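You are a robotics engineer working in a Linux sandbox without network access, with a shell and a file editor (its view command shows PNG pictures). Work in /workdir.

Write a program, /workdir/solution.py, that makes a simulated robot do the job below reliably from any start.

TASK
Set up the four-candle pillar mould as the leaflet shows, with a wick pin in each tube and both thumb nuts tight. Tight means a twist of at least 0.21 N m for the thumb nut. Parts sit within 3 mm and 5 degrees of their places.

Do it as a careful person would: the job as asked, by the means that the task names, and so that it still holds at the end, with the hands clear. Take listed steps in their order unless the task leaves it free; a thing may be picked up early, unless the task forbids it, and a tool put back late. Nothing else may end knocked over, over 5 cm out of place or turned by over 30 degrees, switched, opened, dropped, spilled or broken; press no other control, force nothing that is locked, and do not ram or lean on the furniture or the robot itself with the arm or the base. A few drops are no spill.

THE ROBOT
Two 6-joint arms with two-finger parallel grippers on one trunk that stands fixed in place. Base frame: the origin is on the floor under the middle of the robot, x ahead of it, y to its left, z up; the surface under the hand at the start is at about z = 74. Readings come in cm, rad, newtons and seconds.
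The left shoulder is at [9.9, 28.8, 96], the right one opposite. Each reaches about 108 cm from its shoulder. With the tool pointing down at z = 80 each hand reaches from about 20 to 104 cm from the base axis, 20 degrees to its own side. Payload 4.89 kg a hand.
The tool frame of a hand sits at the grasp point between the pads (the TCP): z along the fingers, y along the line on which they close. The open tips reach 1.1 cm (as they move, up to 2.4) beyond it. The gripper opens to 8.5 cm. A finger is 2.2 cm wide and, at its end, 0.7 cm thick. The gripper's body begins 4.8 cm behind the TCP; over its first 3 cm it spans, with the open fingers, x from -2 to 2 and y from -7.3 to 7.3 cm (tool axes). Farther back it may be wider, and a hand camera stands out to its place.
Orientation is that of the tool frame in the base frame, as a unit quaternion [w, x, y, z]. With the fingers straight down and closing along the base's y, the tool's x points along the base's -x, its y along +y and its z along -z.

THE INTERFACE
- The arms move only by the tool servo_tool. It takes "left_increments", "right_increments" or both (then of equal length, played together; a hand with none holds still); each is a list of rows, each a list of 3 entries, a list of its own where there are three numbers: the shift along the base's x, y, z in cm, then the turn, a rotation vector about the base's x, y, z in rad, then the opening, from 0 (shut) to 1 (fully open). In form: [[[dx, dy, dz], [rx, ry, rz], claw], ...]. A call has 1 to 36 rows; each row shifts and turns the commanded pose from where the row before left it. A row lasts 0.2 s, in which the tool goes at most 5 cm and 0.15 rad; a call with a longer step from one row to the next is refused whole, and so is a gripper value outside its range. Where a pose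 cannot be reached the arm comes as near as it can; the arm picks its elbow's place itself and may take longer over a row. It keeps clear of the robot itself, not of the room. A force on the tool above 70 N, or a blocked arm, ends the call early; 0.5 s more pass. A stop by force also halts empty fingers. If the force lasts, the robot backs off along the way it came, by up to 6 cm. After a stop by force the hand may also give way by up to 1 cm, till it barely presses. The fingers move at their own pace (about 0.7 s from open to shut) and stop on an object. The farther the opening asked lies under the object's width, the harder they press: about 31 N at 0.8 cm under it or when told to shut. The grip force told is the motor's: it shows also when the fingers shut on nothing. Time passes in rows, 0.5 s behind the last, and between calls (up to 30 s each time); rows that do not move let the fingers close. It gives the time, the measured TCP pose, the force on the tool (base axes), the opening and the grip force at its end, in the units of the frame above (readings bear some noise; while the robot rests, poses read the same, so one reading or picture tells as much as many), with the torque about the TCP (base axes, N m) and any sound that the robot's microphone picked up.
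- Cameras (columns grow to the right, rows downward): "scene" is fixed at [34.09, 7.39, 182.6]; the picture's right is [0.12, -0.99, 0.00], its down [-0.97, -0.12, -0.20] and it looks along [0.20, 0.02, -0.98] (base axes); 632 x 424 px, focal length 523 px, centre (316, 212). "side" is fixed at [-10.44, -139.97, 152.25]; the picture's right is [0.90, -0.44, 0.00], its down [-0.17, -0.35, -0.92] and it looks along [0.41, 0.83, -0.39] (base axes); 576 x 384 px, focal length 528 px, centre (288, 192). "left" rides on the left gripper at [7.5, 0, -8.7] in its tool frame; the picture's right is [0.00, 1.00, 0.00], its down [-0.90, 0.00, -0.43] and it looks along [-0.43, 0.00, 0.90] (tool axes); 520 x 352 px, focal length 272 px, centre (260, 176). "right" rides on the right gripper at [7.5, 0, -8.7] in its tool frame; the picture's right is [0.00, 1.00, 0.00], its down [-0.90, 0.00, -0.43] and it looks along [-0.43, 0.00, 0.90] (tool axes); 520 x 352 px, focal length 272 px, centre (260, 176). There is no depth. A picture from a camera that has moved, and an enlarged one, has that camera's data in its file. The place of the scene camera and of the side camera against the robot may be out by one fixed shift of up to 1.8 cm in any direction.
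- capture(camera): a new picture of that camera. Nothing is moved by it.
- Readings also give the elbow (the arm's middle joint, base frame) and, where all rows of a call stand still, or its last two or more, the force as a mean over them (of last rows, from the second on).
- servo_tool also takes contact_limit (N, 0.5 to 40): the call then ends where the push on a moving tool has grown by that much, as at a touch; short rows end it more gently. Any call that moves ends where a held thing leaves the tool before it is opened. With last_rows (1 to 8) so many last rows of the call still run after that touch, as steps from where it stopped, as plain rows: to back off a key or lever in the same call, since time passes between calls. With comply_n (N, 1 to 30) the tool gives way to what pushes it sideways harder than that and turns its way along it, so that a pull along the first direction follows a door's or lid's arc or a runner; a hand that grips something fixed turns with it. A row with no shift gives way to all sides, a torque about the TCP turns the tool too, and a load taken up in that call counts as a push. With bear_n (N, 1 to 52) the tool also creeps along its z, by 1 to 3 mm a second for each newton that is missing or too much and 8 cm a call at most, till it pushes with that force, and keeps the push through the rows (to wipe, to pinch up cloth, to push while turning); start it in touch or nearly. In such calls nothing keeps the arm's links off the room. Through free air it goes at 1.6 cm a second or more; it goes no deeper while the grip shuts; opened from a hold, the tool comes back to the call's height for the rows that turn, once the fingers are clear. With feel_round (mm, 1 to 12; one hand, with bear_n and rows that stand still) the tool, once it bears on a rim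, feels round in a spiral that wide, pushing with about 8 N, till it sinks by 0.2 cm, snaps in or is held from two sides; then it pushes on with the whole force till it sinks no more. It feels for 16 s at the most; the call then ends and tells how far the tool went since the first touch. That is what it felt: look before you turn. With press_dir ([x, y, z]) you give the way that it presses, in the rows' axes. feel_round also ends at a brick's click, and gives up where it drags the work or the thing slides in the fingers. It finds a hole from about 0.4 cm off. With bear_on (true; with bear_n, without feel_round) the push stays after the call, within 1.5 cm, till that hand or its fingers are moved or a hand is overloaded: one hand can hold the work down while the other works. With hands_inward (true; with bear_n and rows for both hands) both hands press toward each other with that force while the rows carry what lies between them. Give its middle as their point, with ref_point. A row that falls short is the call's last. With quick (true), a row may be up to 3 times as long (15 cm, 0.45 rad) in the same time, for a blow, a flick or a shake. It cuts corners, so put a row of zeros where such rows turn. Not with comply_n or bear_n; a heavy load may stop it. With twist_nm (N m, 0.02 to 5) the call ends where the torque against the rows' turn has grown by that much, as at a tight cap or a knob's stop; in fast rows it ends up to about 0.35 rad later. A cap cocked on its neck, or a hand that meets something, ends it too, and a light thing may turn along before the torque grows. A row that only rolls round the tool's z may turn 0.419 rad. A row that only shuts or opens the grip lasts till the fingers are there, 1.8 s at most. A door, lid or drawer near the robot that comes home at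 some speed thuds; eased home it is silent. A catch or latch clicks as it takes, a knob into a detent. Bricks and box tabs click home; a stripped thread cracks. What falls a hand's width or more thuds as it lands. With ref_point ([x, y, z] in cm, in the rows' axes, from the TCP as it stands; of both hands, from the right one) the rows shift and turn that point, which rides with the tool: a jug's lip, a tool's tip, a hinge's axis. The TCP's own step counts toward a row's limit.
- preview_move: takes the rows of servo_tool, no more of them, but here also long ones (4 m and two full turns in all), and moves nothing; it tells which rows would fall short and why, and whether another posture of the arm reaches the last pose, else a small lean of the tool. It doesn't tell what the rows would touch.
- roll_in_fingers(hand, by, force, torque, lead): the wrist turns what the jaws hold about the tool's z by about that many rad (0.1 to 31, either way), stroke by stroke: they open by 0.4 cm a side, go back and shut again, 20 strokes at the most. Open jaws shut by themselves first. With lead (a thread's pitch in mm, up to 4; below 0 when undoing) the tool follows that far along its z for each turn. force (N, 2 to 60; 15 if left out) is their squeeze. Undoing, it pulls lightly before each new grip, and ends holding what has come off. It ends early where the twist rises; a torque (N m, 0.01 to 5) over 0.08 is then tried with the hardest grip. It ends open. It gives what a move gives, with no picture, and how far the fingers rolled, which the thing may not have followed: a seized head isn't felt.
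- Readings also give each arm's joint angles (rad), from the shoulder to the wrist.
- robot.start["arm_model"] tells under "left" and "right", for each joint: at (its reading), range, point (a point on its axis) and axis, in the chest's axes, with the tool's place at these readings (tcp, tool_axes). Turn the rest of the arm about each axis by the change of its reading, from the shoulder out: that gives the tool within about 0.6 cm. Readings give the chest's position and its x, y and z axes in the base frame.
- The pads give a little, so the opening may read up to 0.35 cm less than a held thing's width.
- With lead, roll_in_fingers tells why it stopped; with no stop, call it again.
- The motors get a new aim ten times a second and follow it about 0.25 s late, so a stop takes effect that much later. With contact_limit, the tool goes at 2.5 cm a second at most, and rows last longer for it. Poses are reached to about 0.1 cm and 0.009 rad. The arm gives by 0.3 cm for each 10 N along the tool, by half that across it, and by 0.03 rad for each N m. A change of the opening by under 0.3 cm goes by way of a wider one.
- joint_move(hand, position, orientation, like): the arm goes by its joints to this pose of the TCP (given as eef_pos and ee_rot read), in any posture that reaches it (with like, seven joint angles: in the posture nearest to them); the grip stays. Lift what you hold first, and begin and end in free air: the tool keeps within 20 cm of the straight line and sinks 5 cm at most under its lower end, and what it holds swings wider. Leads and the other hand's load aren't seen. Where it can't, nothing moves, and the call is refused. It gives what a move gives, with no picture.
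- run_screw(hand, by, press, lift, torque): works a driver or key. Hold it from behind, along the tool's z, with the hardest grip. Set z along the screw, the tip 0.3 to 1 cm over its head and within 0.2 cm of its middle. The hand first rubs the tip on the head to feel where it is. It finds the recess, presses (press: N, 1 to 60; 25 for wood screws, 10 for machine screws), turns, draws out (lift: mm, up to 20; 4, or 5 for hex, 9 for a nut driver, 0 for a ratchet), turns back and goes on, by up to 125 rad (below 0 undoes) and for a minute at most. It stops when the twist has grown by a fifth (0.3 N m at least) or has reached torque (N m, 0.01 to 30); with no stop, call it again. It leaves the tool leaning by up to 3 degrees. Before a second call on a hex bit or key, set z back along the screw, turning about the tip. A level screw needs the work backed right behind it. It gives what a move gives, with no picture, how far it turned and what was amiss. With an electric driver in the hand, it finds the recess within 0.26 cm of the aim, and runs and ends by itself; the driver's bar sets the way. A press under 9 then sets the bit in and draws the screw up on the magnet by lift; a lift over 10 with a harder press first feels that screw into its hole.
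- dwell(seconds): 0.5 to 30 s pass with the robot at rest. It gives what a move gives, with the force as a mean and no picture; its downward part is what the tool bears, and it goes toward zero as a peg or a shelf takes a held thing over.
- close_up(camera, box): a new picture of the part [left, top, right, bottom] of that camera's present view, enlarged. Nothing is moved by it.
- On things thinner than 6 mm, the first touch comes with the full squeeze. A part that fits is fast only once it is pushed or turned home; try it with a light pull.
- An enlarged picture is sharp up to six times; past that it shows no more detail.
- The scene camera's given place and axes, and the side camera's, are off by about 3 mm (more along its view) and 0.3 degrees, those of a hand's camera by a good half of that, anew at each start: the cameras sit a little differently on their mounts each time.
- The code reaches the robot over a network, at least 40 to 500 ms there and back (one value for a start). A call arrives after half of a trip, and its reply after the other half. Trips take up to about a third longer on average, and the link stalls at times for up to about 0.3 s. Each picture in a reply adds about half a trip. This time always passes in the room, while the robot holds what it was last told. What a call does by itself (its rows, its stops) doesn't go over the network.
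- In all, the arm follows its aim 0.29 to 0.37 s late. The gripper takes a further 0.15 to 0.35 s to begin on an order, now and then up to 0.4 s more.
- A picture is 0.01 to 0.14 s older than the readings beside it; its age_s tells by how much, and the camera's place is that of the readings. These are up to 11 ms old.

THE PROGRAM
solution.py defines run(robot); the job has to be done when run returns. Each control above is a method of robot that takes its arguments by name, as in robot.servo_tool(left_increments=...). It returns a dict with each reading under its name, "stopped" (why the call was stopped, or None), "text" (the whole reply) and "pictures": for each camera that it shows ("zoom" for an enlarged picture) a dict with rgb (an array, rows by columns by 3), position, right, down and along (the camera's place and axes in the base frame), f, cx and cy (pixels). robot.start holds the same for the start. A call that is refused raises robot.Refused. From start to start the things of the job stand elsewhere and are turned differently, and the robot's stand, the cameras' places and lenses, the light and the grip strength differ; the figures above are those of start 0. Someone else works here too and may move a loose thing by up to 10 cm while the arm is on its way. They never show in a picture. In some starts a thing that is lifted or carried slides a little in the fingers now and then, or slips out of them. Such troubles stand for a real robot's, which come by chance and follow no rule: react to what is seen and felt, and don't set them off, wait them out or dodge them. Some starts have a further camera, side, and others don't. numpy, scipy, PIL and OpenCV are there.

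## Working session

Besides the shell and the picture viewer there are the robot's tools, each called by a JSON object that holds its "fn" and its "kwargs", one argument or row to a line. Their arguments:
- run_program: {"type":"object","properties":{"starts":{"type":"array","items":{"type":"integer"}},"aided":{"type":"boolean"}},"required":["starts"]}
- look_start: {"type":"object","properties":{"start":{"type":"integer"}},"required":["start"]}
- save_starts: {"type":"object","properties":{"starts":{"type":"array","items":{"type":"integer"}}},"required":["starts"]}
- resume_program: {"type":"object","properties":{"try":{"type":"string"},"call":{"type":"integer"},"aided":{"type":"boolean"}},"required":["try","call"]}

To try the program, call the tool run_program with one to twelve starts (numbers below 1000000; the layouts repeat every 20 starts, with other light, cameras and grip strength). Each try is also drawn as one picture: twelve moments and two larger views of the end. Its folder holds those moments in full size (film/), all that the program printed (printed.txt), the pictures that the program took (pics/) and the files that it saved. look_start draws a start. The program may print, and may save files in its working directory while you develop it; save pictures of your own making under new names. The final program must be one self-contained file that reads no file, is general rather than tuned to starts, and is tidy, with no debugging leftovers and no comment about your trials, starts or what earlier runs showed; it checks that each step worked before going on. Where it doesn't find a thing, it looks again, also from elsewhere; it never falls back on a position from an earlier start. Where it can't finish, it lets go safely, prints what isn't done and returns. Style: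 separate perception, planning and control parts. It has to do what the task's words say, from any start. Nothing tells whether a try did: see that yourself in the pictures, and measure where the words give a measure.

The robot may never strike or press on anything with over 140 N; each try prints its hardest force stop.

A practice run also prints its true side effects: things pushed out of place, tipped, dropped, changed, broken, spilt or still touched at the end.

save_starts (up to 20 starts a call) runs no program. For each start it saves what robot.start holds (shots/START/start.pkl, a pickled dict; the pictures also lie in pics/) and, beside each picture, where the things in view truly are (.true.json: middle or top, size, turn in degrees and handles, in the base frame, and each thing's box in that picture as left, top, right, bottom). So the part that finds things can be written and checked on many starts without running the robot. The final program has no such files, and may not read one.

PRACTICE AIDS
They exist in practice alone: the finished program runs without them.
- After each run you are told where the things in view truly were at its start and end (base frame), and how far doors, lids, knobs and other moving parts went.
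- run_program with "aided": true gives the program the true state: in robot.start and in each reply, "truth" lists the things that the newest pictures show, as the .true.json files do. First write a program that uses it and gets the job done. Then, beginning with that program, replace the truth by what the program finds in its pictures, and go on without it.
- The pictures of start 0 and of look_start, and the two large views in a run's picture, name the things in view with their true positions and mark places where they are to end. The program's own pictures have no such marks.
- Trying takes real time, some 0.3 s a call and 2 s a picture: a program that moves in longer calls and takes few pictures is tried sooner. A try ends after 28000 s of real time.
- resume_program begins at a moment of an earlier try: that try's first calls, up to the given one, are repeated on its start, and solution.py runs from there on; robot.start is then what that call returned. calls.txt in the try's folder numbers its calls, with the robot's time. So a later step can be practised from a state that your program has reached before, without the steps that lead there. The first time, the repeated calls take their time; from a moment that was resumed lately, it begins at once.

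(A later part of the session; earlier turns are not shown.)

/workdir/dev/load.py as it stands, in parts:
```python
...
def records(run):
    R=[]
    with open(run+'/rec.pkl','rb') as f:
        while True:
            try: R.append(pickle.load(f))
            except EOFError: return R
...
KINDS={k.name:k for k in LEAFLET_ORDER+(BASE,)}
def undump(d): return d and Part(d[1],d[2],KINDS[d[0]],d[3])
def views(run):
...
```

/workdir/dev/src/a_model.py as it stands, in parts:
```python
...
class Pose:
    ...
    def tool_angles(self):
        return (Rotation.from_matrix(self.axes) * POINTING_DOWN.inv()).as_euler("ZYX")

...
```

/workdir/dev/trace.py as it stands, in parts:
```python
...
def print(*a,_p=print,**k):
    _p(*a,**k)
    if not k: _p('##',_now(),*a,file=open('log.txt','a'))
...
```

```bash
cd /workdir && grep -v "joint 6 at its end" runs/018_start3/log.txt | grep -v "no reach" | cut -c1-230 | head -130; grep -c "joint 6 at its end" runs/018_start3/log.txt
```

```text
[22 None] survey [68.00 -5.96 74.00] [4, 4, 4, 1, 2, 2] ['[0.000 0.079 -0.208 -0.004 0.001 0.000]', '[-0.009 0.028 0.208 0.001 0.002 0.002]']
[25 None] TAKE wick pin right [60.1 3.5 80.6] 0.98  ang [0 0] room 2.00 gap 2.1  true [60.1, 3.4, 80.6] tilt 0
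     got gap 0.28 N 32.7 held [-0.03 0.00 12.91] [-0.00 -0.00 -1.00]
     release ang [-38 0] slant 40 low 76.19
DROP wick pin [72.75 16.00 81.97] [34 84.8]
   round [37 84.8] wick pin [72.7 16.0 74.0] {}
     stray [44 84.8] ('[69.52 13.76 74.70]', '[-0.72 -0.69 -0.07]', '0.34', ' true [69.6, 13.8, 74.6] tilt 94')
## [75 114.3] Trying again: the fingers can't get at the wick pin.
   round [77 114.3] wick pin [75.5 15.0 74.0] {}
     stray [84 114.3] ('[51.41 13.15 84.69]', '[-1.00 0.00 0.08]', '0.87', ' true [60.0, 14.5, 80.6] tilt 0')
   round [84 114.3] wick pin [51.4 13.1 84.7] {'closer': True}
     stray [91 114.3] ('[48.78 12.67 78.36]', '[-0.85 -0.13 -0.51]', '0.92', ' true [49.7, 22.7, 80.6] tilt 0')
[94 147.8] TAKE wick pin right [48.8 12.7 78.4] 0.92 stray ang [9 -52] room 2.00 gap 2.7  true [49.7, 22.7, 80.6] tilt 0
## [98 162.7] Trying again: the fingers missed the wick pin.
   round [101 162.7] wick pin [49.4 12.7 74.0] {}
     stray [107 162.7] None
   round [107 162.7] wick pin [56.0 9.0 74.0] {}
   [112 t=210.5] servo_tool None ['right hand out of reach, approached as far as the arm can: row 30 (row 30: the arm would meet the other arm; short by 0.1 cm and 0.052 rad)']
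     stray [113 162.7] ('[69.55 13.80 74.83]', '[-0.73 -0.69 -0.05]', '0.39', ' true [69.6, 13.8, 74.6] tilt 94')
   round [113 162.7] wick pin [69.5 13.8 74.8] {'closer': True}
     stray [121 162.7] None
   round [121 162.7] wick pin [76.0 9.0 74.0] {}
     stray [128 162.7] None
   round [128 162.7] wick pin [56.0 39.0 74.0] {}
     stray [135 162.7] ('[36.40 13.02 87.64]', '[0.87 0.43 0.24]', '0.80', ' true [49.7, 22.7, 80.6] tilt 0')
   round [135 162.7] wick pin [36.4 13.0 87.6] {'closer': True}
     stray [142 162.7] ('[19.35 13.22 81.65]', '[0.84 0.48 0.23]', '0.85', ' true [49.7, 22.7, 80.6] tilt 0')
[150 292.0] TAKE wick pin right [19.3 13.2 81.6] 0.85 stray ang [30 30] room 2.00 gap 2.7  true [49.7, 22.7, 80.6] tilt 0
## [155 307.1] Trying again: the fingers missed the wick pin.
   round [158 307.1] wick pin [23.8 15.7 74.0] {}
   [163 t=327.4] servo_tool None ['right hand out of reach, approached as far as the arm can: row 16 (row 16: the arm would meet the other arm; short by 0.3 cm and 0.14 rad)']
     stray [164 307.1] ('[29.10 5.75 86.19]', '[0.74 0.24 -0.63]', '0.39', ' true [49.7, 22.7, 80.6] tilt 0')
   round [164 307.1] wick pin [29.1 5.8 86.2] {'closer': True}
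   [169 t=348.4] servo_tool None ['right hand out of reach, approached as far as the arm can: row 23 (row 23: the arm would meet the other arm; short by 0.2 cm and 0.087 rad)']
     stray [170 307.1] ('[44.70 21.84 74.69]', '[0.17 -0.98 -0.07]', '0.35', ' true [49.7, 22.7, 80.6] tilt 0')
## [202 360.1] Trying again: the fingers can't get at the wick pin.
   round [204 360.1] wick pin [73.5 20.5 74.0] {}
     stray [211 360.1] ('[59.68 7.31 86.03]', '[-0.33 -0.86 -0.38]', '0.66', ' true [60.0, 14.5, 80.6] tilt 0')
   round [211 360.1] wick pin [59.7 7.3 86.0] {'closer': True}
     stray [218 360.1] ('[53.48 5.40 85.16]', '[0.09 -0.77 -0.63]', '0.77', ' true [60.0, 14.5, 80.6] tilt 0')
[221 405.1] TAKE wick pin right [53.5 5.4 85.2] 0.77 stray ang [97 -52] room 1.73 gap 2.7  true [60.0, 14.5, 80.6] tilt 0
## [226 418.9] Trying again: the fingers missed the wick pin.
## [226 418.9] too many steps went wrong
[229 418.9] TAKE thumb nut right [62.7 -43.1 74.8] 0.97  ang [0 0] room 2.00 gap 4.8  true [50.4, -20.2, 74.8] tilt 0
     got gap 2.93 N 38.1 held [-0.03 0.00 2.84] [0.00 0.00 -1.00]
   [236 t=449.8] servo_tool None ['right hand out of reach, approached as far as the arm can: row 16 (row 16: joint 3 at its end (1 is at the shoulder); short by 0.3 cm and 0.035 rad)']
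     release ang [44 -0] slant 66 low 93.99
   [237 t=451.1] servo_tool None ['heard: thud']
DROP thumb nut [73.00 -40.06 95.48] [237 451.1]
   [238 t=452.2] servo_tool None ['right hand out of reach, approached as far as the arm can: row 2 (row 2: joint 3 at its end (1 is at the shoulder); short by 1.4 cm and 0.0 rad)']
     base [240 451.1] True [-0.06 -0.02] 0.0003 1.00
   round [240 451.1] thumb nut [73.0 -40.1 74.0] {}
     stray [246 451.1] ('[71.17 -37.69 74.80]', '[-0.00 -0.00 -1.00]', '0.83', ' true [50.4, -20.2, 74.8] tilt 0')
[248 484.1] TAKE thumb nut right [71.2 -37.7 74.8] 0.83 stray ang [-60 53] room 2.00 gap 5.4  true [50.4, -20.2, 74.8] tilt 0
     got gap 2.93 N 37.7 held [-0.10 -0.00 1.52] [-0.79 -0.00 0.61]
   [258 t=522.4] servo_tool stopped in row 36 (right hand): the held thing left the tool; the comm []
## [259 524.0] Trying again: the thumb nut slipped out of the fingers.
RECOVERED thumb nut [262 524.0]
[264 524.0] TAKE tube right [81.5 -24.6 78.5] 0.93  ang [0 0] room 2.00 gap 5.8  true [81.5, -24.6, 78.5] tilt 0
     got gap 4.01 N 37.2 held [-0.11 0.00 8.91] [0.00 -0.00 -1.00]
     release ang [-40 -0] slant 34 low 78.18
DROP tube [80.86 -27.79 83.03] [273 564.1]
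   round [276 564.1] tube [80.9 -27.8 74.0] {}
     stray [282 564.1] ('[85.41 -22.57 76.11]', '[-0.64 -0.76 -0.03]', '0.89', ' true [85.5, -22.6, 76.0] tilt 90')
[284 594.9] TAKE tube right [85.4 -22.6 76.1] 0.89 stray ang [50 -30] room 2.00 gap 6.4  true [85.5, -22.6, 76.0] tilt 90
     got gap 4.0 N 37.5 held [-6.46 0.00 4.93] [0.88 -0.00 -0.48]
     touch [297 637.0] tcp [80.86 -29.00 82.16] goal z 81.31 foot [-22.01 -12.92 74.10] F [0.3, 0.8, 0.4] (0.15, 3)
     release ang [-90 60] slant 2 low 74.05
     SETDOWN [301 637.0] [80.9 -27.8 78.6]  true [80.9, -27.7, 78.5] tilt 180
RECOVERED tube [301 637.0]
   [302 t=650.4] servo_tool None ['right hand out of reach, approached as far as the arm can: row 14 (row 14: the arm would meet the other arm; short by 0.4 cm and 0.0 rad)']
[303 637.0] TAKE seal right [64.0 21.0 75.0] 0.74  ang [0 0] room 1.87 gap 5.2  true [64.0, 20.9, 75.0] tilt 0
   [304 t=652.8] servo_tool None ['right hand out of reach, approached as far as the arm can: row 1 (row 1: the arm would meet the other arm; short by 0.4 cm and 0.0 rad)']
     got gap 3.32 N 37.9 held [0.11 0.00 3.43] [0.00 -0.00 -1.00]
   [309 t=668.6] servo_tool None ['right hand out of reach, approached as far as the arm can: row 7 (row 7: the arm would meet the other arm; short by 1.2 cm and 0.0 rad)']
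     release ang [-32 0] slant 69 low 93.98
   [311 t=674.0] servo_tool None ['heard: thud']
DROP seal [67.19 22.04 96.39] [311 674.0]
RECOVERED seal [314 674.0]
[316 674.0] TAKE spacer sleeve right [69.2 -32.8 75.0] 0.55  ang [0 0] room 2.00 gap 3.7  true [69.2, -32.8, 75.0] tilt 0
     got gap 1.91 N 37.7 held [-0.01 0.00 2.97] [-0.00 -0.00 -1.00]
     release ang [-8 -0] slant 52 low 79.88
DROP spacer sleeve [67.10 -29.95 81.25] [325 713.9]
   round [328 713.9] spacer sleeve [67.1 -30.0 74.0] {}
RECOVERED spacer sleeve [332 713.9]
[334 713.9] TAKE thumb nut right [74.4 -38.1 74.8] 0.96  ang [0 0] room 2.00 gap 4.8  true [50.4, -20.2, 74.8] tilt 0
     got gap 2.93 N 38.2 held [-0.11 0.00 2.88] [0.00 -0.00 -1.00]
   [341 t=755.6] servo_tool None ['heard: thud']
DROP thumb nut [74.86 -37.80 92.02] [341 755.6]
   round [344 755.6] thumb nut [74.9 -37.8 74.0] {}
RECOVERED thumb nut [346 755.6]
   [347 t=768.3] servo_tool None ['right hand out of reach, approached as far as the arm can: row 15 (row 15: the arm would meet the other arm; short by 0.5 cm and 0.0 rad)']
[348 755.6] TAKE seal right [65.1 22.1 75.0] 0.78  ang [0 0] room 2.00 gap 5.2  true [65.0, 22.1, 75.0] tilt 0
   [349 t=770.4] servo_tool None ['right hand out of reach, approached as far as the arm can: row 1 (row 1: the arm would meet the other arm; short by 0.9 cm and 0.0 rad)']
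     got gap 3.31 N 37.7 held [-0.02 -0.00 3.30] [-0.00 0.00 -1.00]
   [355 t=786.9] servo_tool None ['right hand out of reach, approached as far as the arm can: row 6 (row 6: the arm would meet the other arm; short by 1.3 cm and 0.0 rad)']
   [357 t=791.8] servo_tool None ['heard: thud']
DROP seal [64.88 24.03 92.48] [357 791.8]
RECOVERED seal [360 791.8]
[362 791.8] TAKE tube right [80.8 -27.6 78.5] 0.83  ang [0 0] room 2.00 gap 5.8  true [80.9, -27.7, 78.5] tilt 180
     got gap 3.93 N 37.4 held [0.07 -0.00 8.90] [0.00 0.00 -1.00]
   [369 t=818.2] servo_tool None ['heard: thud']
DROP tube [81.10 -27.97 95.38] [369 818.2]
   round [372 818.2] tube [81.1 -28.0 74.0] {}
     stray [378 818.2] ('[74.22 -20.53 76.07]', '[-0.04 -1.00 0.02]', '0.89', ' true [74.3, -20.7, 76.0] tilt 90')
   round [378 818.2] tube [74.2 -20.5 76.1] {'closer': True}
     stray [384 818.2] ('[74.16 -20.60 76.03]', '[-0.04 -1.00 0.01]', '0.91', ' true [74.3, -20.7, 76.0] tilt 90')
[386 873.6] TAKE tube right [74.2 -20.6 76.0] 0.91 stray ang [88 -22] room 0.14 gap 6.4  true [74.3, -20.7, 76.0] tilt 90
     got gap 3.93 N 37.8 held [-6.85 -0.00 4.68] [0.92 0.00 -0.39]
     touch [400 919.2] tcp [79.01 -29.17 82.51] goal z 81.72 foot [-22.49 -11.07 74.24] F [-0.1, 0.6, 1.3] (0.15, 3)
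     release ang [-90 60] slant 7 low 74.00
     SETDOWN [404 919.2] [79.0 -28.0 78.7]  true [79.0, -28.5, 78.5] tilt 0
RECOVERED tube [404 919.2]
## [406 919.2] the spacer sleeve isn't where it was
   round [408 919.2] spacer sleeve [70.1 -22.8 74.0] {}
     stray [414 919.2] ('[69.93 -22.19 75.10]', '[-0.26 -0.95 -0.16]', '0.74', ' true [70.0, -22.3, 75.0] tilt 90')
     stray [414 919.2] ('[83.11 -13.41 77.44]', '[0.19 0.14 0.97]', '0.35', ' true [70.0, -22.3, 75.0] tilt 90')
   round [414 919.2] spacer sleeve [83.1 -13.4 77.4] {'closer': True}
     stray [420 919.2] None
   round [420 919.2] spacer sleeve [76.0 -21.0 74.0] {}
     stray [426 919.2] None
   round [426 919.2] spacer sleeve [56.0 -21.0 74.0] {}
[430 1017.6] TAKE spacer sleeve right [69.9 -22.2 75.1] 0.74 stray ang [-106 53] room 0.26 gap 4.3  true [70.0, -22.3, 75.0] tilt 90
     got gap 1.88 N 38.1 held [0.60 0.00 2.86] [-0.72 -0.00 -0.69]
     touch [443 1066.0] tcp [68.29 -31.16 76.72] goal z 75.98 foot [-24.10 -0.99 74.08] F [0.2, 0.3, -0.7] (0.15, 3)
     release ang [60 -37] slant 9 low 73.94
     SETDOWN [447 1066.0] [69.0 -29.9 75.1]  true [69.1, -29.8, 75.0] tilt 0
RECOVERED spacer sleeve [447 1066.0]
[449 1066.0] TAKE thumb nut right [91.7 -36.3 74.8] 1.00  ang [0 0] room 2.00 gap 4.8  true [50.4, -20.2, 74.8] tilt 0
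     touch [451 1087.4] tcp [91.73 -36.21 78.94] goal z 76.83 foot None F [0.6, 0.1, -0.5] ()
40
```

```bash
cd /workdir/dev && cat src/b_percept.py | head -330
```

```text
# =============================================================================================
# Perception
# =============================================================================================

TABLE_COLOUR = np.array([79.0, 100.0, 87.0])


def ramp(x, low, high):
    return np.clip((x - low) / (high - low), 0, 1)


class View:
    """A picture of a hand camera, with the camera's place corrected by its mounting error."""

    def __init__(self, picture, gap, mount=np.zeros(6)):
        self.rgb = np.asarray(picture["rgb"], np.float32)
        self.gap = gap
        self.focal = float(picture["f"])
        self.centre = np.array([picture["cx"], picture["cy"]], float)
        self.told_position = np.array(picture["position"], float)
        self.told_axes = Rotation.from_matrix(
            np.array([picture[k] for k in ("right", "down", "along")], float).T).as_matrix()
        tool_axes = self.told_axes @ CAMERA_AXES.T
        self.tool = Pose(self.told_position - tool_axes @ CAMERA_AT, tool_axes)
        self.remount(mount)

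    def remount(self, mount):
        self.position = self.told_position + self.told_axes @ mount[:3]
        self.axes = self.told_axes @ Rotation.from_rotvec(mount[3:]).as_matrix()

    def depth(self, points):
        return (np.asarray(points) - self.position) @ self.axes[:, 2]

    def project(self, points):
        local = (np.asarray(points) - self.position) @ self.axes
        return self.centre + self.focal * local[..., :2] / np.maximum(local[..., 2:], 0.3)

    def on_level(self, pixels, z):
        """Where the rays through these pixels meet the height z."""
        rays = (np.asarray(pixels) - self.centre) / self.focal @ self.axes[:, :2].T + self.axes[:, 2]
        return self.position + rays * (z - self.position[2]) / np.minimum(rays[..., 2:], -0.02)

    def sample(self, image, pixels, outside=0.0):
        return ndimage.map_coordinates(image, [pixels[..., 1] - 0.5, pixels[..., 0] - 0.5],
                                       order=1, cval=outside)

    def draw(self, hulls, grow=0, origin=(0, 0), shape=None):
        """A mask of these convex bodies, in the whole picture or in a window of it."""
        mask = np.zeros(shape or self.rgb.shape[:2], np.uint8)
        for hull in hulls:
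            if self.depth(hull).max() > 1:
                pixels = np.clip(self.project(hull) - origin - 0.5, -2000, 2000)
                cv2.fillConvexPoly(mask, cv2.convexHull(np.int32(pixels * 16)), 1, shift=4)
        return grown(mask, grow)

    @cached_property
    def open_view(self):
        """1 where the hand's own fingers don't stand in the way."""
        hulls = [self.tool.world(box_corners(*box)) for box in finger_boxes(self.gap)]
        return 1 - self.draw(hulls, grow=int(self.focal / 90)).astype(np.float32)

    def open_view_past(self, hulls):
        """1 where neither the fingers nor these bodies stand in the way."""
        return self.open_view * (1 - self.draw(hulls, grow=3))

    @cached_property
    def colours(self):
        """How much each pixel has of each colour, after a white balance on the green table."""
        smooth = cv2.GaussianBlur(self.rgb, (0, 0), 0.6)
        r, g, b = smooth.transpose(2, 0, 1)
        table = (g > 1.1 * r) & (g < 1.6 * r) & (g > 1.03 * b) & (g < 1.35 * b) & (g > 35)
        if table.mean() > 0.03:
            smooth = smooth * np.float32(TABLE_COLOUR / np.median(smooth[table], axis=0))
        r, g, b = smooth.transpose(2, 0, 1)
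        total = r + g + b + 15
        red = ramp((r - g) / total, 0.1, 0.25) * ramp((g - b) / total, 0.17, 0.11)
        yellow = ramp((np.minimum(r, g) - b) / total, 0.06, 0.15)
        blue = ramp((b - r) / total, 0.09, 0.17)
        plain = ramp((r - g) / total, 0.1, 0.05) * (1 - yellow) * (1 - blue)
        green = ramp((g - (r + b) / 2) / total, 0.012, 0.042)
        return {"red": red, "yellow": yellow, "blue": blue, "green": plain * green,
                "bright": plain * ramp(r, 90, 125) * (1 - green ** 2),
                "dark": plain * (1 - green) * ramp(g, 100, 80)}

    def level_map(self, image, z, centre, half, step):
        """The image as it lies at height z, on a square grid (rows along x) about centre."""
        ticks = np.arange(-half, half + step / 2, step)
        x, y = np.meshgrid(centre[0] + ticks, centre[1] + ticks, indexing="ij")
        pixels = self.project(np.stack([x, y, np.full_like(x, z)], axis=-1))
        return self.sample(image, pixels).astype(np.float32)


def grown(mask, pixels):
    if pixels < 1:
        return mask
    return cv2.dilate(mask, cv2.getStructuringElement(cv2.MORPH_ELLIPSE, (2 * pixels + 1,) * 2))


# ---- fitting a model's edges to a picture ---------------------------------------------------

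@dataclass
class Edges:
    """Points on edges, each with a tangent and a direction in which the picture gets darker."""
    points: np.ndarray
    tangents: np.ndarray
    darker: np.ndarray

    @classmethod
    def ring(cls, radius, height, sign, x=0.0, count=48):
        around = spokes(count)
        return cls(radius * around + [x, 0, height], np.cross(UP, around), sign * around)

    @classmethod
    def line(cls, start, end, darker, count):
        points = np.linspace(start, end, count)
        return cls(points, np.tile(unit(points[1] - points[0]), (count, 1)), np.tile(darker, (count, 1)))

    @classmethod
    def join(cls, many):
        return cls(*(np.vstack([getattr(e, name) for e in many])
                     for name in ("points", "tangents", "darker")))

    def only(self, chosen):
        return Edges(self.points[chosen], self.tangents[chosen], self.darker[chosen])

    def on(self, part):
        return Edges(part.world(self.points), self.tangents @ part.axes.T, self.darker @ part.axes.T)


def find_edges(view, image, edges, reach, least, usable=None):
    """The sharpest step in the image near each model point: pixels, normals and validity."""
    pixels = view.project(edges.points)
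    along = unit(view.project(edges.points + 0.01 * edges.tangents) - pixels)
    normals = along[:, ::-1] * [1, -1]
    side = ((view.project(edges.points + 0.01 * edges.darker) - pixels) * normals).sum(1)
    normals = normals * np.where(side < 0, -1, 1)[:, None]
    step = 0.25
    offsets = np.arange(-reach - 2, reach + 2.01, step)
    profiles = view.sample(image, pixels[:, None] + offsets[:, None] * normals[:, None], np.nan)
    fall = -ndimage.gaussian_filter1d(profiles, 0.7 / step, axis=1, order=1, mode="nearest") / step
    fall = np.nan_to_num(fall)
    inner = np.abs(offsets) <= reach
    peak = np.argmax(np.where(inner, fall, -np.inf), axis=1)
    before, top, after = (fall[np.arange(len(peak)), peak + k] for k in (-1, 0, 1))
    shift = np.clip(0.5 * (before - after) / np.minimum(before - 2 * top + after, -1e-6), -1, 1)
    found = pixels + (offsets[peak] + step * shift)[:, None] * normals
    visible = view.sample(view.open_view if usable is None else usable, pixels) > 0.9
    return found, normals, visible & (top > least) & (top >= before) & (top >= after), visible


def solve(residuals, start, spread, centre=None, scale=0.4, rounds=6):
    """Robust least squares in pixels; spread is how far each unknown may be from centre."""
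    x = np.array(start, float)
    centre = x.copy() if centre is None else centre
    spread = np.asarray(spread, float)
    for _ in range(rounds):
        r = residuals(x)
        jacobian = np.stack([(residuals(x + h) - r) / h.sum()
                             for h in np.diag(np.minimum(spread * 0.01, 1e-3))], axis=1)
        weighted = jacobian.T / (scale ** 2 + r ** 2)
        x -= np.linalg.solve(weighted @ jacobian + np.diag(spread ** -2.0),
                             weighted @ r + (x - centre) / spread ** 2)
    return x


def fit_part(view, image, part, edges, spread, reach, pivot=None, least=2.5, usable=None):
    """Shifts and turns a part till its edges lie on the image's.

    spread tells how far it may shift along, and turn about, the axes of pivot. The score becomes
    the share of the edge points in view that agree.
    """
    pivot = pivot or Pose(part.position)
    spread = np.asarray(spread, float)
    free = spread > 0

    def moved(x):
        change = np.zeros(6)
        change[free] = x
        return part.turned(pivot.axes @ change[3:], pivot.position).shifted(pivot.axes @ change[:3])

    pixels = reach * view.focal / max(view.depth(part.world(edges.points)).mean(), 8)
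    x = start = np.zeros(free.sum())
    for within in [r for r in (pixels, pixels / 2) if r > 2.5] + [2.5, 1.5]:
        found, normals, good, visible = find_edges(view, image, edges.on(moved(x)), within, least, usable)
        if good.sum() < 8:
            return replace(part, score=0.0)

        def residuals(y):
            return ((view.project(moved(y).world(edges.points)) - found) * normals).sum(1)[good]

        x = solve(residuals, x, spread[free], start, scale=max(0.4, within / 5), rounds=4)
    agree = (np.abs(residuals(x)) < 0.5 + view.focal / 1400).sum()
    return replace(moved(x), score=float(agree / max(visible.sum(), len(good) / 4)))


# ---- the round parts ------------------------------------------------------------------------

def ring_edges(rings):
    return Edges.join([Edges.ring(*ring) for ring in rings])


def outline_edges(view, part):
    """The points of a round part's rims that lie on its outline in this view."""
    rims = {rim for r0, r1, z0, z1, _ in part.kind.frusta for rim in ((r0, z0), (r1, z1))}
    edges = Edges.join([Edges.ring(radius, height, 1) for radius, height in sorted(rims)])
    beyond = view.project(part.world(edges.points + 0.08 * edges.darker))
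    outside = np.ones(len(beyond), bool)
    for hull in part.hulls():
        contour = cv2.convexHull(np.float32(view.project(hull)))
        outside &= [cv2.pointPolygonTest(contour, (float(u), float(v)), False) < 0 for u, v in beyond]
    return edges.only(outside)


def coloured_hulls(part):
    """The pieces of a part that show its colour: of a pin, that is the top of its foot."""
    if part.kind is PIN:
        return [part.world(PIN.radius * spokes(24) + 0.8 * UP)]
    return part.hulls()


def match_outline(view, colour, usable, part, reach):
    """Slides a part's outline over a colour map. Gives it at its best place, with a score."""
    hulls = coloured_hulls(part)
    pixels = view.project(np.vstack(hulls))
    if view.depth(part.position) < 4 or np.ptp(pixels, axis=0).max() > 400:
        return replace(part, score=0.0)
    rim = int(np.clip(0.25 * view.focal / view.depth(part.position), 2, 5))
    low = np.floor(pixels.min(0)).astype(int) - rim - 2
    size = np.ceil(pixels.max(0)).astype(int) + rim + 3 - low
    inside = view.draw(hulls, origin=low, shape=(size[1], size[0]))
    around = (grown(inside, rim) - inside).astype(np.float32)
    inside = inside.astype(np.float32)

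    def window(image):
        shift = np.float32([[1, 0, reach - low[0]], [0, 1, reach - low[1]]])
        return cv2.warpAffine(image, shift, tuple(int(s) + 2 * reach for s in size),
                              flags=cv2.INTER_NEAREST)

    def share(template, least):
        seen = cv2.matchTemplate(window(usable), template, cv2.TM_CCORR)
        hit = cv2.matchTemplate(window(colour * usable), template, cv2.TM_CCORR)
        return hit / np.maximum(seen, least * template.sum() + 1e-6)

    scores = share(inside, 0.85) - share(around, 0.3)
    row, column = np.unravel_index(np.argmax(scores), scores.shape)
    anchor = np.vstack(hulls).mean(0)
    moved = view.on_level(view.project(anchor) + [column - reach, row - reach], anchor[2])
    return replace(part.shifted(moved - anchor), score=float(scores[row, column]))


def table_around(view, part, usable):
    """The share of green table in a band round the part."""
    inside = view.draw(part.hulls())
    gap = int(np.clip(0.2 * view.focal / view.depth(part.position), 2, 5))
    band = (grown(inside, 2 * gap) - grown(inside, gap)) * usable
    return float((band * view.colours["green"]).sum() / max(band.sum(), 1))


def shows_bare_table(view, part, usable):
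    """Whether the view shows plain table where the part was thought to be."""
    pixels = view.project(np.vstack(coloured_hulls(part)))
    inside = view.draw(coloured_hulls(part)) > 0
    return bool(view.sample(usable, pixels).mean() > 0.7 and inside.any()
                and (view.colours["green"] * usable)[inside].mean() > 0.6)


def centre_standing(view, part, usable=None, reach=0.3):
    """Centres a part that stands on either end by the rings on top of it."""
    rings = part.kind.rings if part.axis[2] > 0 else part.kind.under_rings
    return fit_part(view, view.rgb[..., part.kind.channel], part, ring_edges(rings),
                    (1, 1, 0, 0, 0, 0), reach, least=1.5, usable=usable)


def right_way_up(view, part, usable=None):
    """Above zero if the view shows the top of this upright part, below if it shows its underside."""
    if not part.kind.under_rings:
        return 1.0
    return (centre_standing(view, part, usable).score
            - centre_standing(view, part.flipped(), usable).score - 0.13)


def standing_parts(view, kind, usable):
    """The parts of one kind that stand upright on the table in this view."""
    colour = view.colours[kind.colour].copy()
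    blobs, _ = ndimage.label(grown(np.uint8(colour * usable > 0.5), 1))
    rise = np.vstack(coloured_hulls(Part(np.zeros(3), kind=kind)))[:, 2].mean()
    found = []
    for index, box in enumerate(ndimage.find_objects(blobs), 1):
        for _ in range(3):
            rows, columns = np.nonzero((blobs[box] == index) & (colour[box] > 0.5))
            if len(rows) < 12:
                break
            pixels = np.c_[columns + box[1].start, rows + box[0].start] + 0.5
            foot = view.on_level(pixels.mean(0), TABLE + rise) - rise * UP
            disc = np.pi * (kind.radius * view.focal / view.depth(foot)) ** 2
            if not (0.25 * disc < len(rows) < (15 if kind is TUBE else 2.8) * disc
                    and view.depth(foot) < 75):
                break
            part = Part(foot, kind=kind)
            for reach in (int(np.ptp(pixels, axis=0).max() / 2) + 2, 4, 2):
                part = match_outline(view, colour, usable, part, reach)
            if part.score < 0.45:
                break
            if table_around(view, part, usable) > 0.4:
                found.append(centre_standing(view, part, usable))
            colour[view.draw(coloured_hulls(part), grow=2) > 0] = 0
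    return [part for part in found
            if part.score > kind.least_score and right_way_up(view, part, usable) > 0]


# ---- the base and the trough ----------------------------------------------------------------

def plate_edges(kind, long_from=0.0):
    """The sides of a bright plate with rounded corners; the long ones from long_from outward."""
    length, width, z = kind.plate
    x, y = length / 2, width / 2
    lines = []
    for s in (-1, 1):
        lines.append(Edges.line((s * x, 1 - y, z), (s * x, y - 1, z), (s, 0, 0), 16))
        lines += [Edges.line((t * long_from, s * y, z), (t * (x - 1), s * y, z), (0, s, 0),
                             int(2 * (x - long_from)) + 1) for t in (-1, 1)]
    return Edges.join(lines)


PLATE_EDGES = {
    BASE: plate_edges(BASE),
    TROUGH: Edges.join([plate_edges(TROUGH, TROUGH_WALLS / 2 + 0.8)]
                       + [Edges.ring(TROUGH_HOLE, TROUGH_FLOOR - 0.05, -1, x, 32) for x in SOCKETS]
                       + [Edges.ring(EAR_HOLE, TROUGH_FLOOR, -1, x, 20) for x in STUDS])}
```

```bash
cd /workdir/dev && cat src/b_percept.py | tail -n +331; grep -l "meet the other arm" ../runs/*/log.txt
```

```text
def centre_plate(view, plate, reach, usable=None, spread=(2, 2, 0, 0, 0, 0.2)):
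    return fit_part(view, view.rgb.min(axis=2), plate, PLATE_EDGES[plate.kind], spread, reach,
                    least=6, usable=usable)


def find_plate(view, kind, usable):
    """The best place on the table for a bright rectangle with a row of round holes."""
    length, width, height = kind.plate
    z, step = TABLE + height, 0.4
    centre = view.on_level(view.centre, z)
    half = min(1.1 * (view.position[2] - z), 60) // step * step
    evidence = view.level_map((2 * view.colours["bright"] - 1) * usable, z, centre, half, step)
    x, y = np.meshgrid(*[np.arange(-42, 43) * step] * 2, indexing="ij")
    best = Part.level(kind, 0, 0, score=-1.0)
    for angle in np.radians(np.arange(0, 180, 3)):
        along, across = x * np.cos(angle) + y * np.sin(angle), y * np.cos(angle) - x * np.sin(angle)
        beyond = np.maximum(np.abs(along) - length / 2, np.abs(across) - width / 2)
        hole = np.min([np.hypot(along - s, across) for s in SOCKETS], axis=0) < 1.4
        face, band = (beyond < -0.2) & ~hole, (beyond > 0.3) & (beyond < 1.3)
        kernel = face / face.sum() - band / band.sum()
        if kind is TROUGH:
            kernel += face / face.sum() - hole / hole.sum()
        scores = cv2.filter2D(evidence, -1, np.float32(kernel), borderType=cv2.BORDER_CONSTANT)
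        i, j = np.unravel_index(np.argmax(scores), scores.shape)
        if scores[i, j] > best.score:
            best = Part.level(kind, centre[0] - half + i * step, centre[1] - half + j * step, angle,
                              score=float(scores[i, j]))
    return centre_plate(view, best, 1.0 if kind is BASE else 0.7, usable)


def calibrate(views, base):
    """The mounting errors of the hand cameras and the base's place, from views of the base.

    views maps each hand to its views. The last unknown of each camera is the number of pixels
    by which its blur widens bright things.
    """
    hands = list(views)
    start = np.r_[base.position[:2], base.heading, np.zeros(7 * len(hands))]
    spread = np.r_[2, 2, 0.2, np.tile([0.1, 0.1, 0.2, 0.002, 0.002, 0.001, 0.03], len(hands))]

    def posed(x):
        edges = PLATE_EDGES[BASE].on(Part.level(BASE, *x[:3]))
        for hand, own in zip(hands, x[3:].reshape(-1, 7)):
            for view in views[hand]:
                view.remount(own[:6])
                yield view, edges, own[6]

    x = start
    for reach in (8, 4, 2, 1.5):
        seen = [find_edges(view, view.rgb.min(axis=2), edges, reach, 6) for view, edges, _ in posed(x)]

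        def residuals(y):
            return np.concatenate([((view.project(edges.points) - found) * normals).sum(1)[good] + blur
                                   for (view, edges, blur), (found, normals, good, _)
                                   in zip(posed(y), seen)])

        x = solve(residuals, x, spread, start, scale=max(0.3, reach / 5), rounds=4)
    error = float(np.median(np.abs(residuals(x))))
    return dict(zip(hands, x[3:].reshape(-1, 7)[:, :6])), Part.level(BASE, *x[:3]), error


# ---- a part that has fallen -----------------------------------------------------------------

def stray_evidence(view, kind, known, distance):
    """+1 where a pixel has the kind's colour, -1 where it hasn't, and 0 where that tells nothing."""
    colour = view.colours[kind.colour]
    alike = [part for part in known if part.kind.colour == kind.colour
             or kind is SPACER and part.kind in ROUND_KINDS]
    across = 2 * int(1.7 * kind.radius * view.focal / distance) + 1
    too_wide = cv2.morphologyEx(np.uint8(colour > 0.5), cv2.MORPH_OPEN,
                                cv2.getStructuringElement(cv2.MORPH_ELLIPSE, (across, across)))
    telling = view.open_view * (1 - view.draw(hulls_of(alike), grow=2)) * (1 - grown(too_wide, 2))
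    unhidden = 1 - view.draw(hulls_of(known)[1:], grow=1)
    return np.float32(telling * (colour - (1 - colour) * unhidden))


def carve(views, evidence, centre):
    """The largest lumps of space that two views or more show in colour, and none without it."""
    step, half = 0.3, 24
    ticks = np.arange(-half, half, step)
    grid = np.stack(np.meshgrid(centre[0] + ticks, centre[1] + ticks,
                                np.arange(TABLE + 0.15, STUD_TOP + 2, step), indexing="ij"), axis=-1)
    votes = np.zeros(grid.shape[:3])
    for view, image in zip(views, evidence):
        alive = votes >= 0
        columns, rows = (view.project(grid[alive]) + 1).astype(int).T
        padded = np.pad(cv2.dilate(image, np.ones((2, 2))), 1)
        values = padded[rows.clip(0, padded.shape[0] - 1), columns.clip(0, padded.shape[1] - 1)]
        votes[alive] += np.where(values < -0.6, -9, values > 0)
    lumps, _ = ndimage.label(votes >= 2, np.ones((3, 3, 3)))
    sizes = np.bincount(lumps[lumps > 0], votes[lumps > 0] ** 4, minlength=1)
    return [grid[lumps == index] for index in np.argsort(-sizes)[:4] if sizes[index] > 250]


def silhouettes(views, evidence, part, margin=0):
    """For each view, the part's silhouette and the evidence in a window round it."""
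    hulls = part.hulls()
    corners = np.vstack(hulls)
    for view, image in zip(views, evidence):
        pixels = view.project(corners)
        low = np.maximum(pixels.min(0) - 1 - margin, 0).astype(int)
        high = np.maximum(pixels.max(0) + 2 + margin, 0).astype(int)
        window = image[low[1]:high[1], low[0]:high[0]]
        if window.size:
            yield view.draw(hulls, origin=low, shape=window.shape), window


def fit_stray(views, evidence, kind, lump):
    """The pose, at any slant, in which a part's silhouettes cover most colour near this lump."""
    def covered(part):
        return (sum(float((inside * window).sum()) for inside, window in silhouettes(views, evidence, part))
                - 300 * max(TABLE - 0.1 - part.lowest, 0))

    def climb(part, steps):
        best = covered(part)
        for step in steps:
            turn = step / max(kind.radius, kind.height / 2)
            pivots = (0.5,) if kind is not PIN else (0.03, 1.0)
            for _ in range(8):
                moves = [part.shifted(sign * step * way) for sign in (-1, 1) for way in part.axes.T]
                moves += [part.turned(sign * turn * way, part.at(share * kind.height))
                          for sign in (-1, 1) for way in part.axes.T[:2] for share in pivots]
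                gains = [covered(move) for move in moves]
                if max(gains) <= best:
                    break
                best, part = max(gains), moves[int(np.argmax(gains))]
        return part

    centre = lump.mean(0)
    longest = np.linalg.svd(lump - centre, full_matrices=False)[2][0]
    axes = [UP, longest, -longest] + [np.sin(slant) * way + np.cos(slant) * UP
                                      for slant in (0.8, np.pi / 2, 2.2) for way in spokes(24)]
    upright = Part(centre - kind.height / 2 * UP, kind=kind, stray=True)
    starts = [part.shifted(share * kind.height * part.axis)
              for part in [upright.aimed(axis, centre) for axis in axes] + [upright.flipped()]
              for share in np.linspace(-0.45, 0.45, 7 if kind is PIN else 3)]
    starts = [part.shifted(max(TABLE - part.lowest, 0) * UP) for part in starts]
    distinct = []
    for part in sorted(starts, key=covered, reverse=True):
        if len(distinct) < 7 and all(part.axis @ other.axis < 0.85 for other in distinct):
            distinct.append(part)
    rough = sorted((climb(part, (0.4, 0.2)) for part in distinct), key=covered)
    return max((climb(part, (0.1, 0.05)) for part in rough[-3:]), key=covered)


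def outline_score(views, evidence, part):
    """Near 1 if the part's colour fills its silhouettes and ends at their rims."""
    sums = np.zeros(5)
    for inside, window in silhouettes(views, evidence, part, 5):
        band = grown(inside, 5) - grown(inside, 1)
        sums += [(inside * window).sum(), (inside * np.abs(window)).sum(), inside.sum(),
                 (band * np.maximum(window, 0)).sum(), band.sum()]
    return float(sums[0] / max(sums[1], 0.3 * sums[2], 1) - sums[3] / max(sums[4], 1))


def at_rest(views, part):
    """A fitted part, set level if the rings on top of it show, and set onto what it lies on."""
    if abs(part.axis[2]) > 0.7 and part.kind is not PIN:
        level = (part if part.axis[2] > 0 else part.flipped()).aimed(UP, part.middle)
        if sum(right_way_up(view, level) for view in views) < 0:
            level = level.flipped()
        rings = np.median([centre_standing(view, level, reach=0.4).score for view in views])
        if rings > part.kind.least_score + 0.15 or abs(part.axis[2]) > 0.98:
            part = level
        elif abs(part.axis[2]) > 0.9 and part.axis @ level.axis < 0:
            part = part.flipped()
    elif part.axis[2] > 0.99:
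        part = part.aimed(UP, part.position)
    drop = min((z - part.lowest for z in (TABLE, BASE_TOP, SPACER.seat)), key=abs)
    return part.shifted(drop * UP) if abs(drop) < 0.5 else part


def find_stray(views, kind, known, centre):
    """The best sighting of a part of this kind, at any pose, that is none of the known parts.

    known begins with the base.
    """
    evidence = [stray_evidence(view, kind, known, view.depth(centre)) for view in views]
    parts = [fit_stray(views, evidence, kind, lump) for lump in carve(views, evidence, centre)]
    parts = [replace(part, score=outline_score(views, evidence, part)) for part in parts]
    part = max(parts, key=lambda p: p.score, default=None)
    return at_rest(views, part) if part and part.score > 0.3 else None


# ---- a part in the hand ---------------------------------------------------------------------

SEEN_IN_HAND = (PIN, SEAL, TUBE, TROUGH)


def locate_held(view, held, slide):
    """Where a part (given in the tool frame) now sits in the fingers.

    slide is how far it may have moved along the fingers.
    """
    kind, part = held.kind, held.carried_by(view.tool)
    pads = Pose(view.tool.world(1.2 * UP), view.tool.axes)
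    if kind is TROUGH:
        image, edges, spread = view.rgb.min(axis=2), PLATE_EDGES[kind], (0.1, 0.02, slide, 0, 0.01, 0.002)
    elif kind is PIN:
        image, edges, spread = view.rgb.min(axis=2), ring_edges(kind.rings), (0.01, 0.02, slide, 0.003, 0.01, 0)
    else:
        image, edges = 100 * view.colours[kind.colour], outline_edges(view, part)
        spread = (0.1, 0.02, slide, 0, 0.01 if kind is TUBE else 0.002, 0)
    return fit_part(view, image, part, edges, spread, 0.7, pads, least=4).relative_to(view.tool)


# ---- a part at its seat ---------------------------------------------------------------------

def colour_share(view, part):
    inside = view.draw(coloured_hulls(part)) * view.open_view
    return float((inside * view.colours[part.kind.colour]).sum() / max(inside.sum(), 20))


def sits_home(view, part):
    """Whether the view shows this part at its seat: its colour, and its edges where they belong."""
    if part.kind is SPACER:
        seen = fit_part(view, -view.rgb.mean(axis=2), part, outline_edges(view, part),
                        (1, 1, 0, 0, 0, 0), 0.3, least=3)
    elif part.kind is TROUGH:
        seen = centre_plate(view, part, 0.4)
    else:
        seen = centre_standing(view, part)
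    return (seen.score > 0.35 and flat_distance(seen.position, part.position) < 0.33
            and colour_share(view, part) > (0.65 if part.kind is PIN else 0.3))


# ---- what is known of the table -------------------------------------------------------------

class Bench:
    """The base, the parts that are home on it, and the parts that are still loose."""

    def __init__(self, base):
        self.base = base
        self.home = set()
        self.loose = []

    def open_places(self, kind):
        return [place for place in kind.places if (kind, place) not in self.home]

    def loose_of(self, kind):
        return [part for part in self.loose if part.kind is kind]

    def lacks(self, kind):
        return len(self.loose_of(kind)) < len(self.open_places(kind))

    def assembly(self):
        return [self.base] + [seated(kind, place, self.base) for kind, place in self.home]

    def obstacles(self, *without):
        return np.vstack([part.surface() for part in self.assembly() + self.loose if part not in without])

    def forget(self, part):
        self.loose = [other for other in self.loose if other is not part]

    def note(self, part):
        self.loose = [old for old in self.loose if old.kind is not part.kind
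                      or part.kind is not TROUGH and flat_distance(old.middle, part.middle) > 1.8] + [part]

    def follow_base(self, view, held=None):
        """Keeps up with small shifts of the base. Gives False if the view shows that it has gone."""
        above = self.assembly()[1:] + ([held.carried_by(view.tool)] if held else [])
        usable = view.open_view_past(hulls_of(above) + self.base.hulls()[1:])
        rim = view.project(PLATE_EDGES[BASE].on(self.base).points)
        if (view.sample(usable, rim) > 0.9).mean() < 0.2:
            return True
        base = centre_plate(view, self.base, 0.5, usable, (0.05, 0.05, 0, 0, 0, 0.005))
        if base.score > 0.55:
            self.base = base
        return base.score > 0.55

    def take_in(self, view):
        """Brings the standing parts up to date with a view. Gives those that it shows."""
        usable = view.open_view_past(hulls_of(self.assembly()))
        self.loose = [part for part in self.loose if part.stray or not shows_bare_table(view, part, usable)]
        seen = []
        if self.open_places(TROUGH):
            known = [centre_plate(view, part, 0.5, usable) for part in self.loose_of(TROUGH)]
            seen = [part for part in known or [find_plate(view, TROUGH, usable)]
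                    if part.score > TROUGH.least_score]
        usable = view.open_view_past(hulls_of(self.assembly() + (seen or self.loose_of(TROUGH))))
        for kind in ROUND_KINDS:
            if self.open_places(kind):
                seen += standing_parts(view, kind, usable)
        for part in seen:
            self.note(part)
        return seen

    def take_in_home(self, view, kind):
        """Notes the places at which the view shows a part of this kind to be home."""
        self.home |= {(kind, place) for place in self.open_places(kind)
                      if sits_home(view, seated(kind, place, self.base))}
../runs/018_start0/log.txt
../runs/018_start24/log.txt
../runs/018_start26/log.txt
../runs/018_start3/log.txt
```

```bash
cd /workdir/dev && cat > cases.py <<'E'
from load import *
def cases(runs):
    out=[]
    for run in runs:
        R=records('../runs/'+run); V=views('../runs/'+run)
        for r in R:
            if r['tag']!='stray': continue
            vs=[V[n] for n in sorted(V) if n<=r['n']][-3:]
            kind=KINDS[r['kind']]; known=[undump(p) for p in r['known']]
            T={}
            for v in vs:
                for x in v.truth:
                    if kind.name[-4:] in x['name']: T[tuple(x['centre'])]=x
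            T=[x for x in T.values() if not any(p.kind is kind and np.linalg.norm(p.middle-x['centre'])<1.2 for p in known)]
            out.append(dict(run=run,n=r['n'],views=vs,kind=kind,known=known,centre=r['centre'],truth=T))
    return out
if __name__=='__main__':
    for c in cases(['018_start0','018_start3','018_start24','018_start26']):
        print(c['run'][4:],c['n'],c['kind'].name,np.round(c['centre'],0),c['views'][0].rec['h'],[int(np.degrees(v.tool.tool_angles[0])) for v in c['views']],[(x['centre'],x.get('tilt')) for x in c['truth']])
E
python3 cases.py
```

```text
start0 42 wick pin [46. 38. 76.] left [0, 114, -170] [([43.6, 41.1, 74.5], 95)]
start0 49 wick pin [37. 23. 82.] left [-170, -169, -169] [([43.6, 41.1, 74.5], 95)]
start0 81 wick pin [28. 24. 76.] right [0, 114, -114] [([43.6, 41.1, 74.5], 95)]
start0 89 wick pin [42. 41. 76.] left [-167, -166, -165] [([43.6, 41.1, 74.5], 95)]
start0 129 wick pin [47. 41. 76.] left [-164, -163, -162] [([43.6, 41.1, 74.5], 95)]
start0 136 wick pin [30. 29. 89.] left [-162, -161, -161] [([43.6, 41.1, 74.5], 95)]
start0 153 wick pin [18. 17. 76.] right [0, 1, -17] [([43.6, 41.1, 74.5], 95)]
start0 159 wick pin [15. 24. 87.] right [-16, -15, -17] [([43.6, 41.1, 74.5], 95)]
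start0 175 wick pin [36.  2. 76.] right [0, 114, -114] [([43.6, 41.1, 74.5], 95)]
start0 181 wick pin [ 51. -11.  76.] right [0, 114, -114] [([43.6, 41.1, 74.5], 95)]
start0 187 wick pin [51. 19. 76.] right [0, 114, -114] [([43.6, 41.1, 74.5], 95)]
start0 193 wick pin [ 71. -11.  76.] right [0, 114, -114] [([43.6, 41.1, 74.5], 95)]
start0 201 wick pin [85.  2. 76.] left [-160, -159, -160] [([43.6, 41.1, 74.5], 95)]
start0 208 wick pin [71. 19. 76.] left [-160, -159, -159] [([43.6, 41.1, 74.5], 95)]
start0 215 wick pin [43. 34. 89.] left [-158, -157, -157] [([43.6, 41.1, 74.5], 95)]
start0 319 seal [46. 18. 76.] right [0, 114, -114] [([49.4, 10.5, 75.0], 180)]
start0 325 seal [50. 11. 76.] right [0, 114, -114] [([49.4, 10.5, 75.0], 180)]
start0 341 seal [49. 11. 76.] right [0, 114, -114] [([49.6, 11.5, 75.0], 180)]
start0 382 seal [46. 43. 76.] left [-155, -154, -153] [([49.6, 11.5, 75.0], 180)]
start0 389 seal [51. 22. 83.] left [-153, -153, -153] [([49.6, 11.5, 75.0], 180)]
start0 405 seal [50. 17. 76.] right [0, 114, -114] [([49.6, 11.5, 75.0], 180)]
start0 446 seal [45. 45. 76.] left [-150, -149, -149] [([49.6, 11.5, 75.0], 180)]
start0 453 seal [50. 23. 84.] left [-149, -148, -148] [([49.6, 11.5, 75.0], 180)]
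start0 479 tube [ 54. -30.  76.] right [0, 114, -114] [([51.2, -42.9, 76.0], 90), ([61.4, -29.7, 76.0], 90)]
start0 485 tube [ 51. -43.  76.] right [0, 114, -114] [([51.2, -42.9, 76.0], 90), ([61.4, -29.7, 76.0], 90)]
start0 485 tube [ 51. -43.  76.] right [0, 114, -114] [([61.4, -29.7, 76.0], 90)]
start0 540 spacer sleeve [ 68. -30.  76.] right [0, 114, -114] [([79.6, -18.9, 75.0], 90)]
start0 546 spacer sleeve [ 72. -17.  77.] right [0, 114, -114] [([79.6, -18.9, 75.0], 90), ([63.1, -41.6, 75.0], 0)]
start0 546 spacer sleeve [ 72. -17.  77.] right [0, 114, -114] [([63.1, -41.6, 75.0], 0)]
start0 583 spacer sleeve [77.  2. 76.] left [-148, -147, -147] [([63.1, -41.6, 75.0], 0)]
start0 590 spacer sleeve [ 71. -11.  76.] right [0, 114, -114] [([63.1, -41.6, 75.0], 0)]
start0 598 spacer sleeve [71. 19. 76.] left [-146, -146, -146] [([63.1, -41.6, 75.0], 0)]
start0 605 spacer sleeve [ 51. -11.  76.] left [-146, -146, -146] [([63.1, -41.6, 75.0], 0)]
start0 612 spacer sleeve [51. 19. 76.] left [-145, -145, -145] [([63.1, -41.6, 75.0], 0)]
start0 619 spacer sleeve [67. 12. 83.] left [-145, -144, -144] [([63.1, -41.6, 75.0], 0)]
start0 659 spacer sleeve [44. 46. 76.] left [-143, -142, -141] [([63.1, -41.6, 75.0], 0)]
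start0 666 spacer sleeve [29. 26. 88.] left [-141, -140, -140] [([76.2, -30.3, 75.0], 180), ([63.1, -41.6, 75.0], 0)]
start0 666 spacer sleeve [29. 26. 88.] left [-141, -140, -140] [([76.2, -30.3, 75.0], 180), ([63.1, -41.6, 75.0], 0)]
start3 44 wick pin [73. 16. 76.] left [0, 114, 163] [([69.6, 13.8, 74.6], 94)]
start3 84 wick pin [75. 15. 76.] left [165, 165, 165] [([69.6, 13.8, 74.6], 94)]
start3 91 wick pin [51. 13. 85.] left [165, 166, 166] [([69.6, 13.8, 74.6], 94)]
start3 107 wick pin [49. 13. 76.] right [0, 114, -114] [([69.6, 13.8, 74.6], 94)]
start3 113 wick pin [56.  9. 76.] right [0, 114, -108] [([69.6, 13.8, 74.6], 94)]
start3 121 wick pin [70. 14. 76.] left [166, 167, 167] [([69.6, 13.8, 74.6], 94)]
start3 128 wick pin [76.  9. 76.] left [168, 168, 168] [([69.6, 13.8, 74.6], 94)]
start3 135 wick pin [56. 39. 76.] left [168, 169, 170] [([69.6, 13.8, 74.6], 94)]
start3 142 wick pin [36. 13. 88.] left [170, 171, 171] [([69.6, 13.8, 74.6], 94)]
start3 164 wick pin [24. 16. 76.] right [0, 114, 3] [([69.6, 13.8, 74.6], 94)]
start3 170 wick pin [29.  6. 86.] right [0, 114, -54] [([69.6, 13.8, 74.6], 94)]
start3 211 wick pin [74. 20. 76.] left [172, 173, 173] [([69.6, 13.8, 74.6], 94)]
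start3 218 wick pin [60.  7. 86.] left [173, 174, 174] [([69.6, 13.8, 74.6], 94)]
start3 246 thumb nut [ 73. -40.  76.] right [0, 114, -114] []
start3 282 tube [ 81. -28.  76.] right [0, 114, -114] [([85.5, -22.6, 76.0], 90)]
start3 378 tube [ 81. -28.  76.] right [0, 114, -114] [([74.3, -20.7, 76.0], 90)]
start3 384 tube [ 74. -21.  76.] right [0, 114, -114] [([74.3, -20.7, 76.0], 90)]
start3 414 spacer sleeve [ 70. -23.  76.] right [0, 114, -114] [([70.0, -22.3, 75.0], 90), ([51.7, -49.0, 75.0], 0)]
start3 414 spacer sleeve [ 70. -23.  76.] right [0, 114, -114] [([51.7, -49.0, 75.0], 0)]
start3 420 spacer sleeve [ 83. -13.  77.] right [0, 115, -114] [([51.7, -49.0, 75.0], 0)]
start3 426 spacer sleeve [ 76. -21.  76.] right [0, 114, -114] [([51.7, -49.0, 75.0], 0)]
start3 476 seal [53.  6. 76.] right [0, 114, -114] [([67.2, 10.1, 76.2], 19), ([48.5, 10.2, 75.0], 180)]
start3 502 seal [51.  8. 76.] right [0, 114, -114] [([67.2, 10.1, 76.2], 19), ([50.9, 8.0, 76.1], 90)]
start24 188 seal [76. -1. 76.] right [0, 114, -95] [([75.7, -4.0, 76.6], 180)]
start24 238 seal [76.  2. 76.] left [164, 165, 166] [([75.7, -4.0, 76.6], 180)]
start24 268 seal [ 74. -34.  76.] right [0, 114, -114] [([75.3, -31.2, 75.0], 180)]
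start24 286 seal [ 75. -32.  76.] right [0, 114, -114] [([75.3, -31.4, 75.0], 180)]
start24 313 seal [ 74. -34.  76.] right [0, 114, -114] [([71.8, -37.7, 75.0], 180)]
start24 340 seal [ 74. -34.  76.] right [0, 114, -114] [([72.6, -36.5, 75.0], 180)]
start24 356 seal [ 73. -37.  76.] right [0, 114, -114] [([72.2, -36.5, 75.0], 180)]
start24 383 seal [ 74. -34.  76.] right [0, 114, -114] [([72.6, -36.9, 75.0], 180)]
start24 410 seal [ 74. -34.  76.] right [0, 114, -114] [([72.8, -36.8, 75.0], 180)]
start24 427 seal [ 72. -37.  76.] right [0, 114, -114] [([73.4, -37.6, 75.0], 180)]
start26 130 wick pin [68.  2. 76.] left [0, 114, 152] [([60.2, 4.1, 75.5], 102)]
start26 170 wick pin [71.  0. 76.] left [153, 153, 153] [([60.2, 4.1, 75.5], 102)]
start26 177 wick pin [50.  2. 80.] left [154, 154, 154] [([60.2, 4.1, 75.5], 102)]
start26 193 wick pin [34. 13. 76.] right [0, 114, 48] [([60.2, 4.1, 75.5], 102)]
start26 199 wick pin [62.  4. 76.] right [0, 111, 40] [([60.2, 4.1, 75.5], 102)]
start26 208 wick pin [62. -1. 76.] right [-1, 112, 8] [([60.2, 4.1, 75.5], 102)]
start26 231 wick pin [71. -6. 76.] right [0, 114, -38] [([60.2, 4.1, 75.5], 102)]
start26 240 wick pin [71. -4. 76.] right [0, 114, -34] [([60.2, 4.1, 75.5], 102)]
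```

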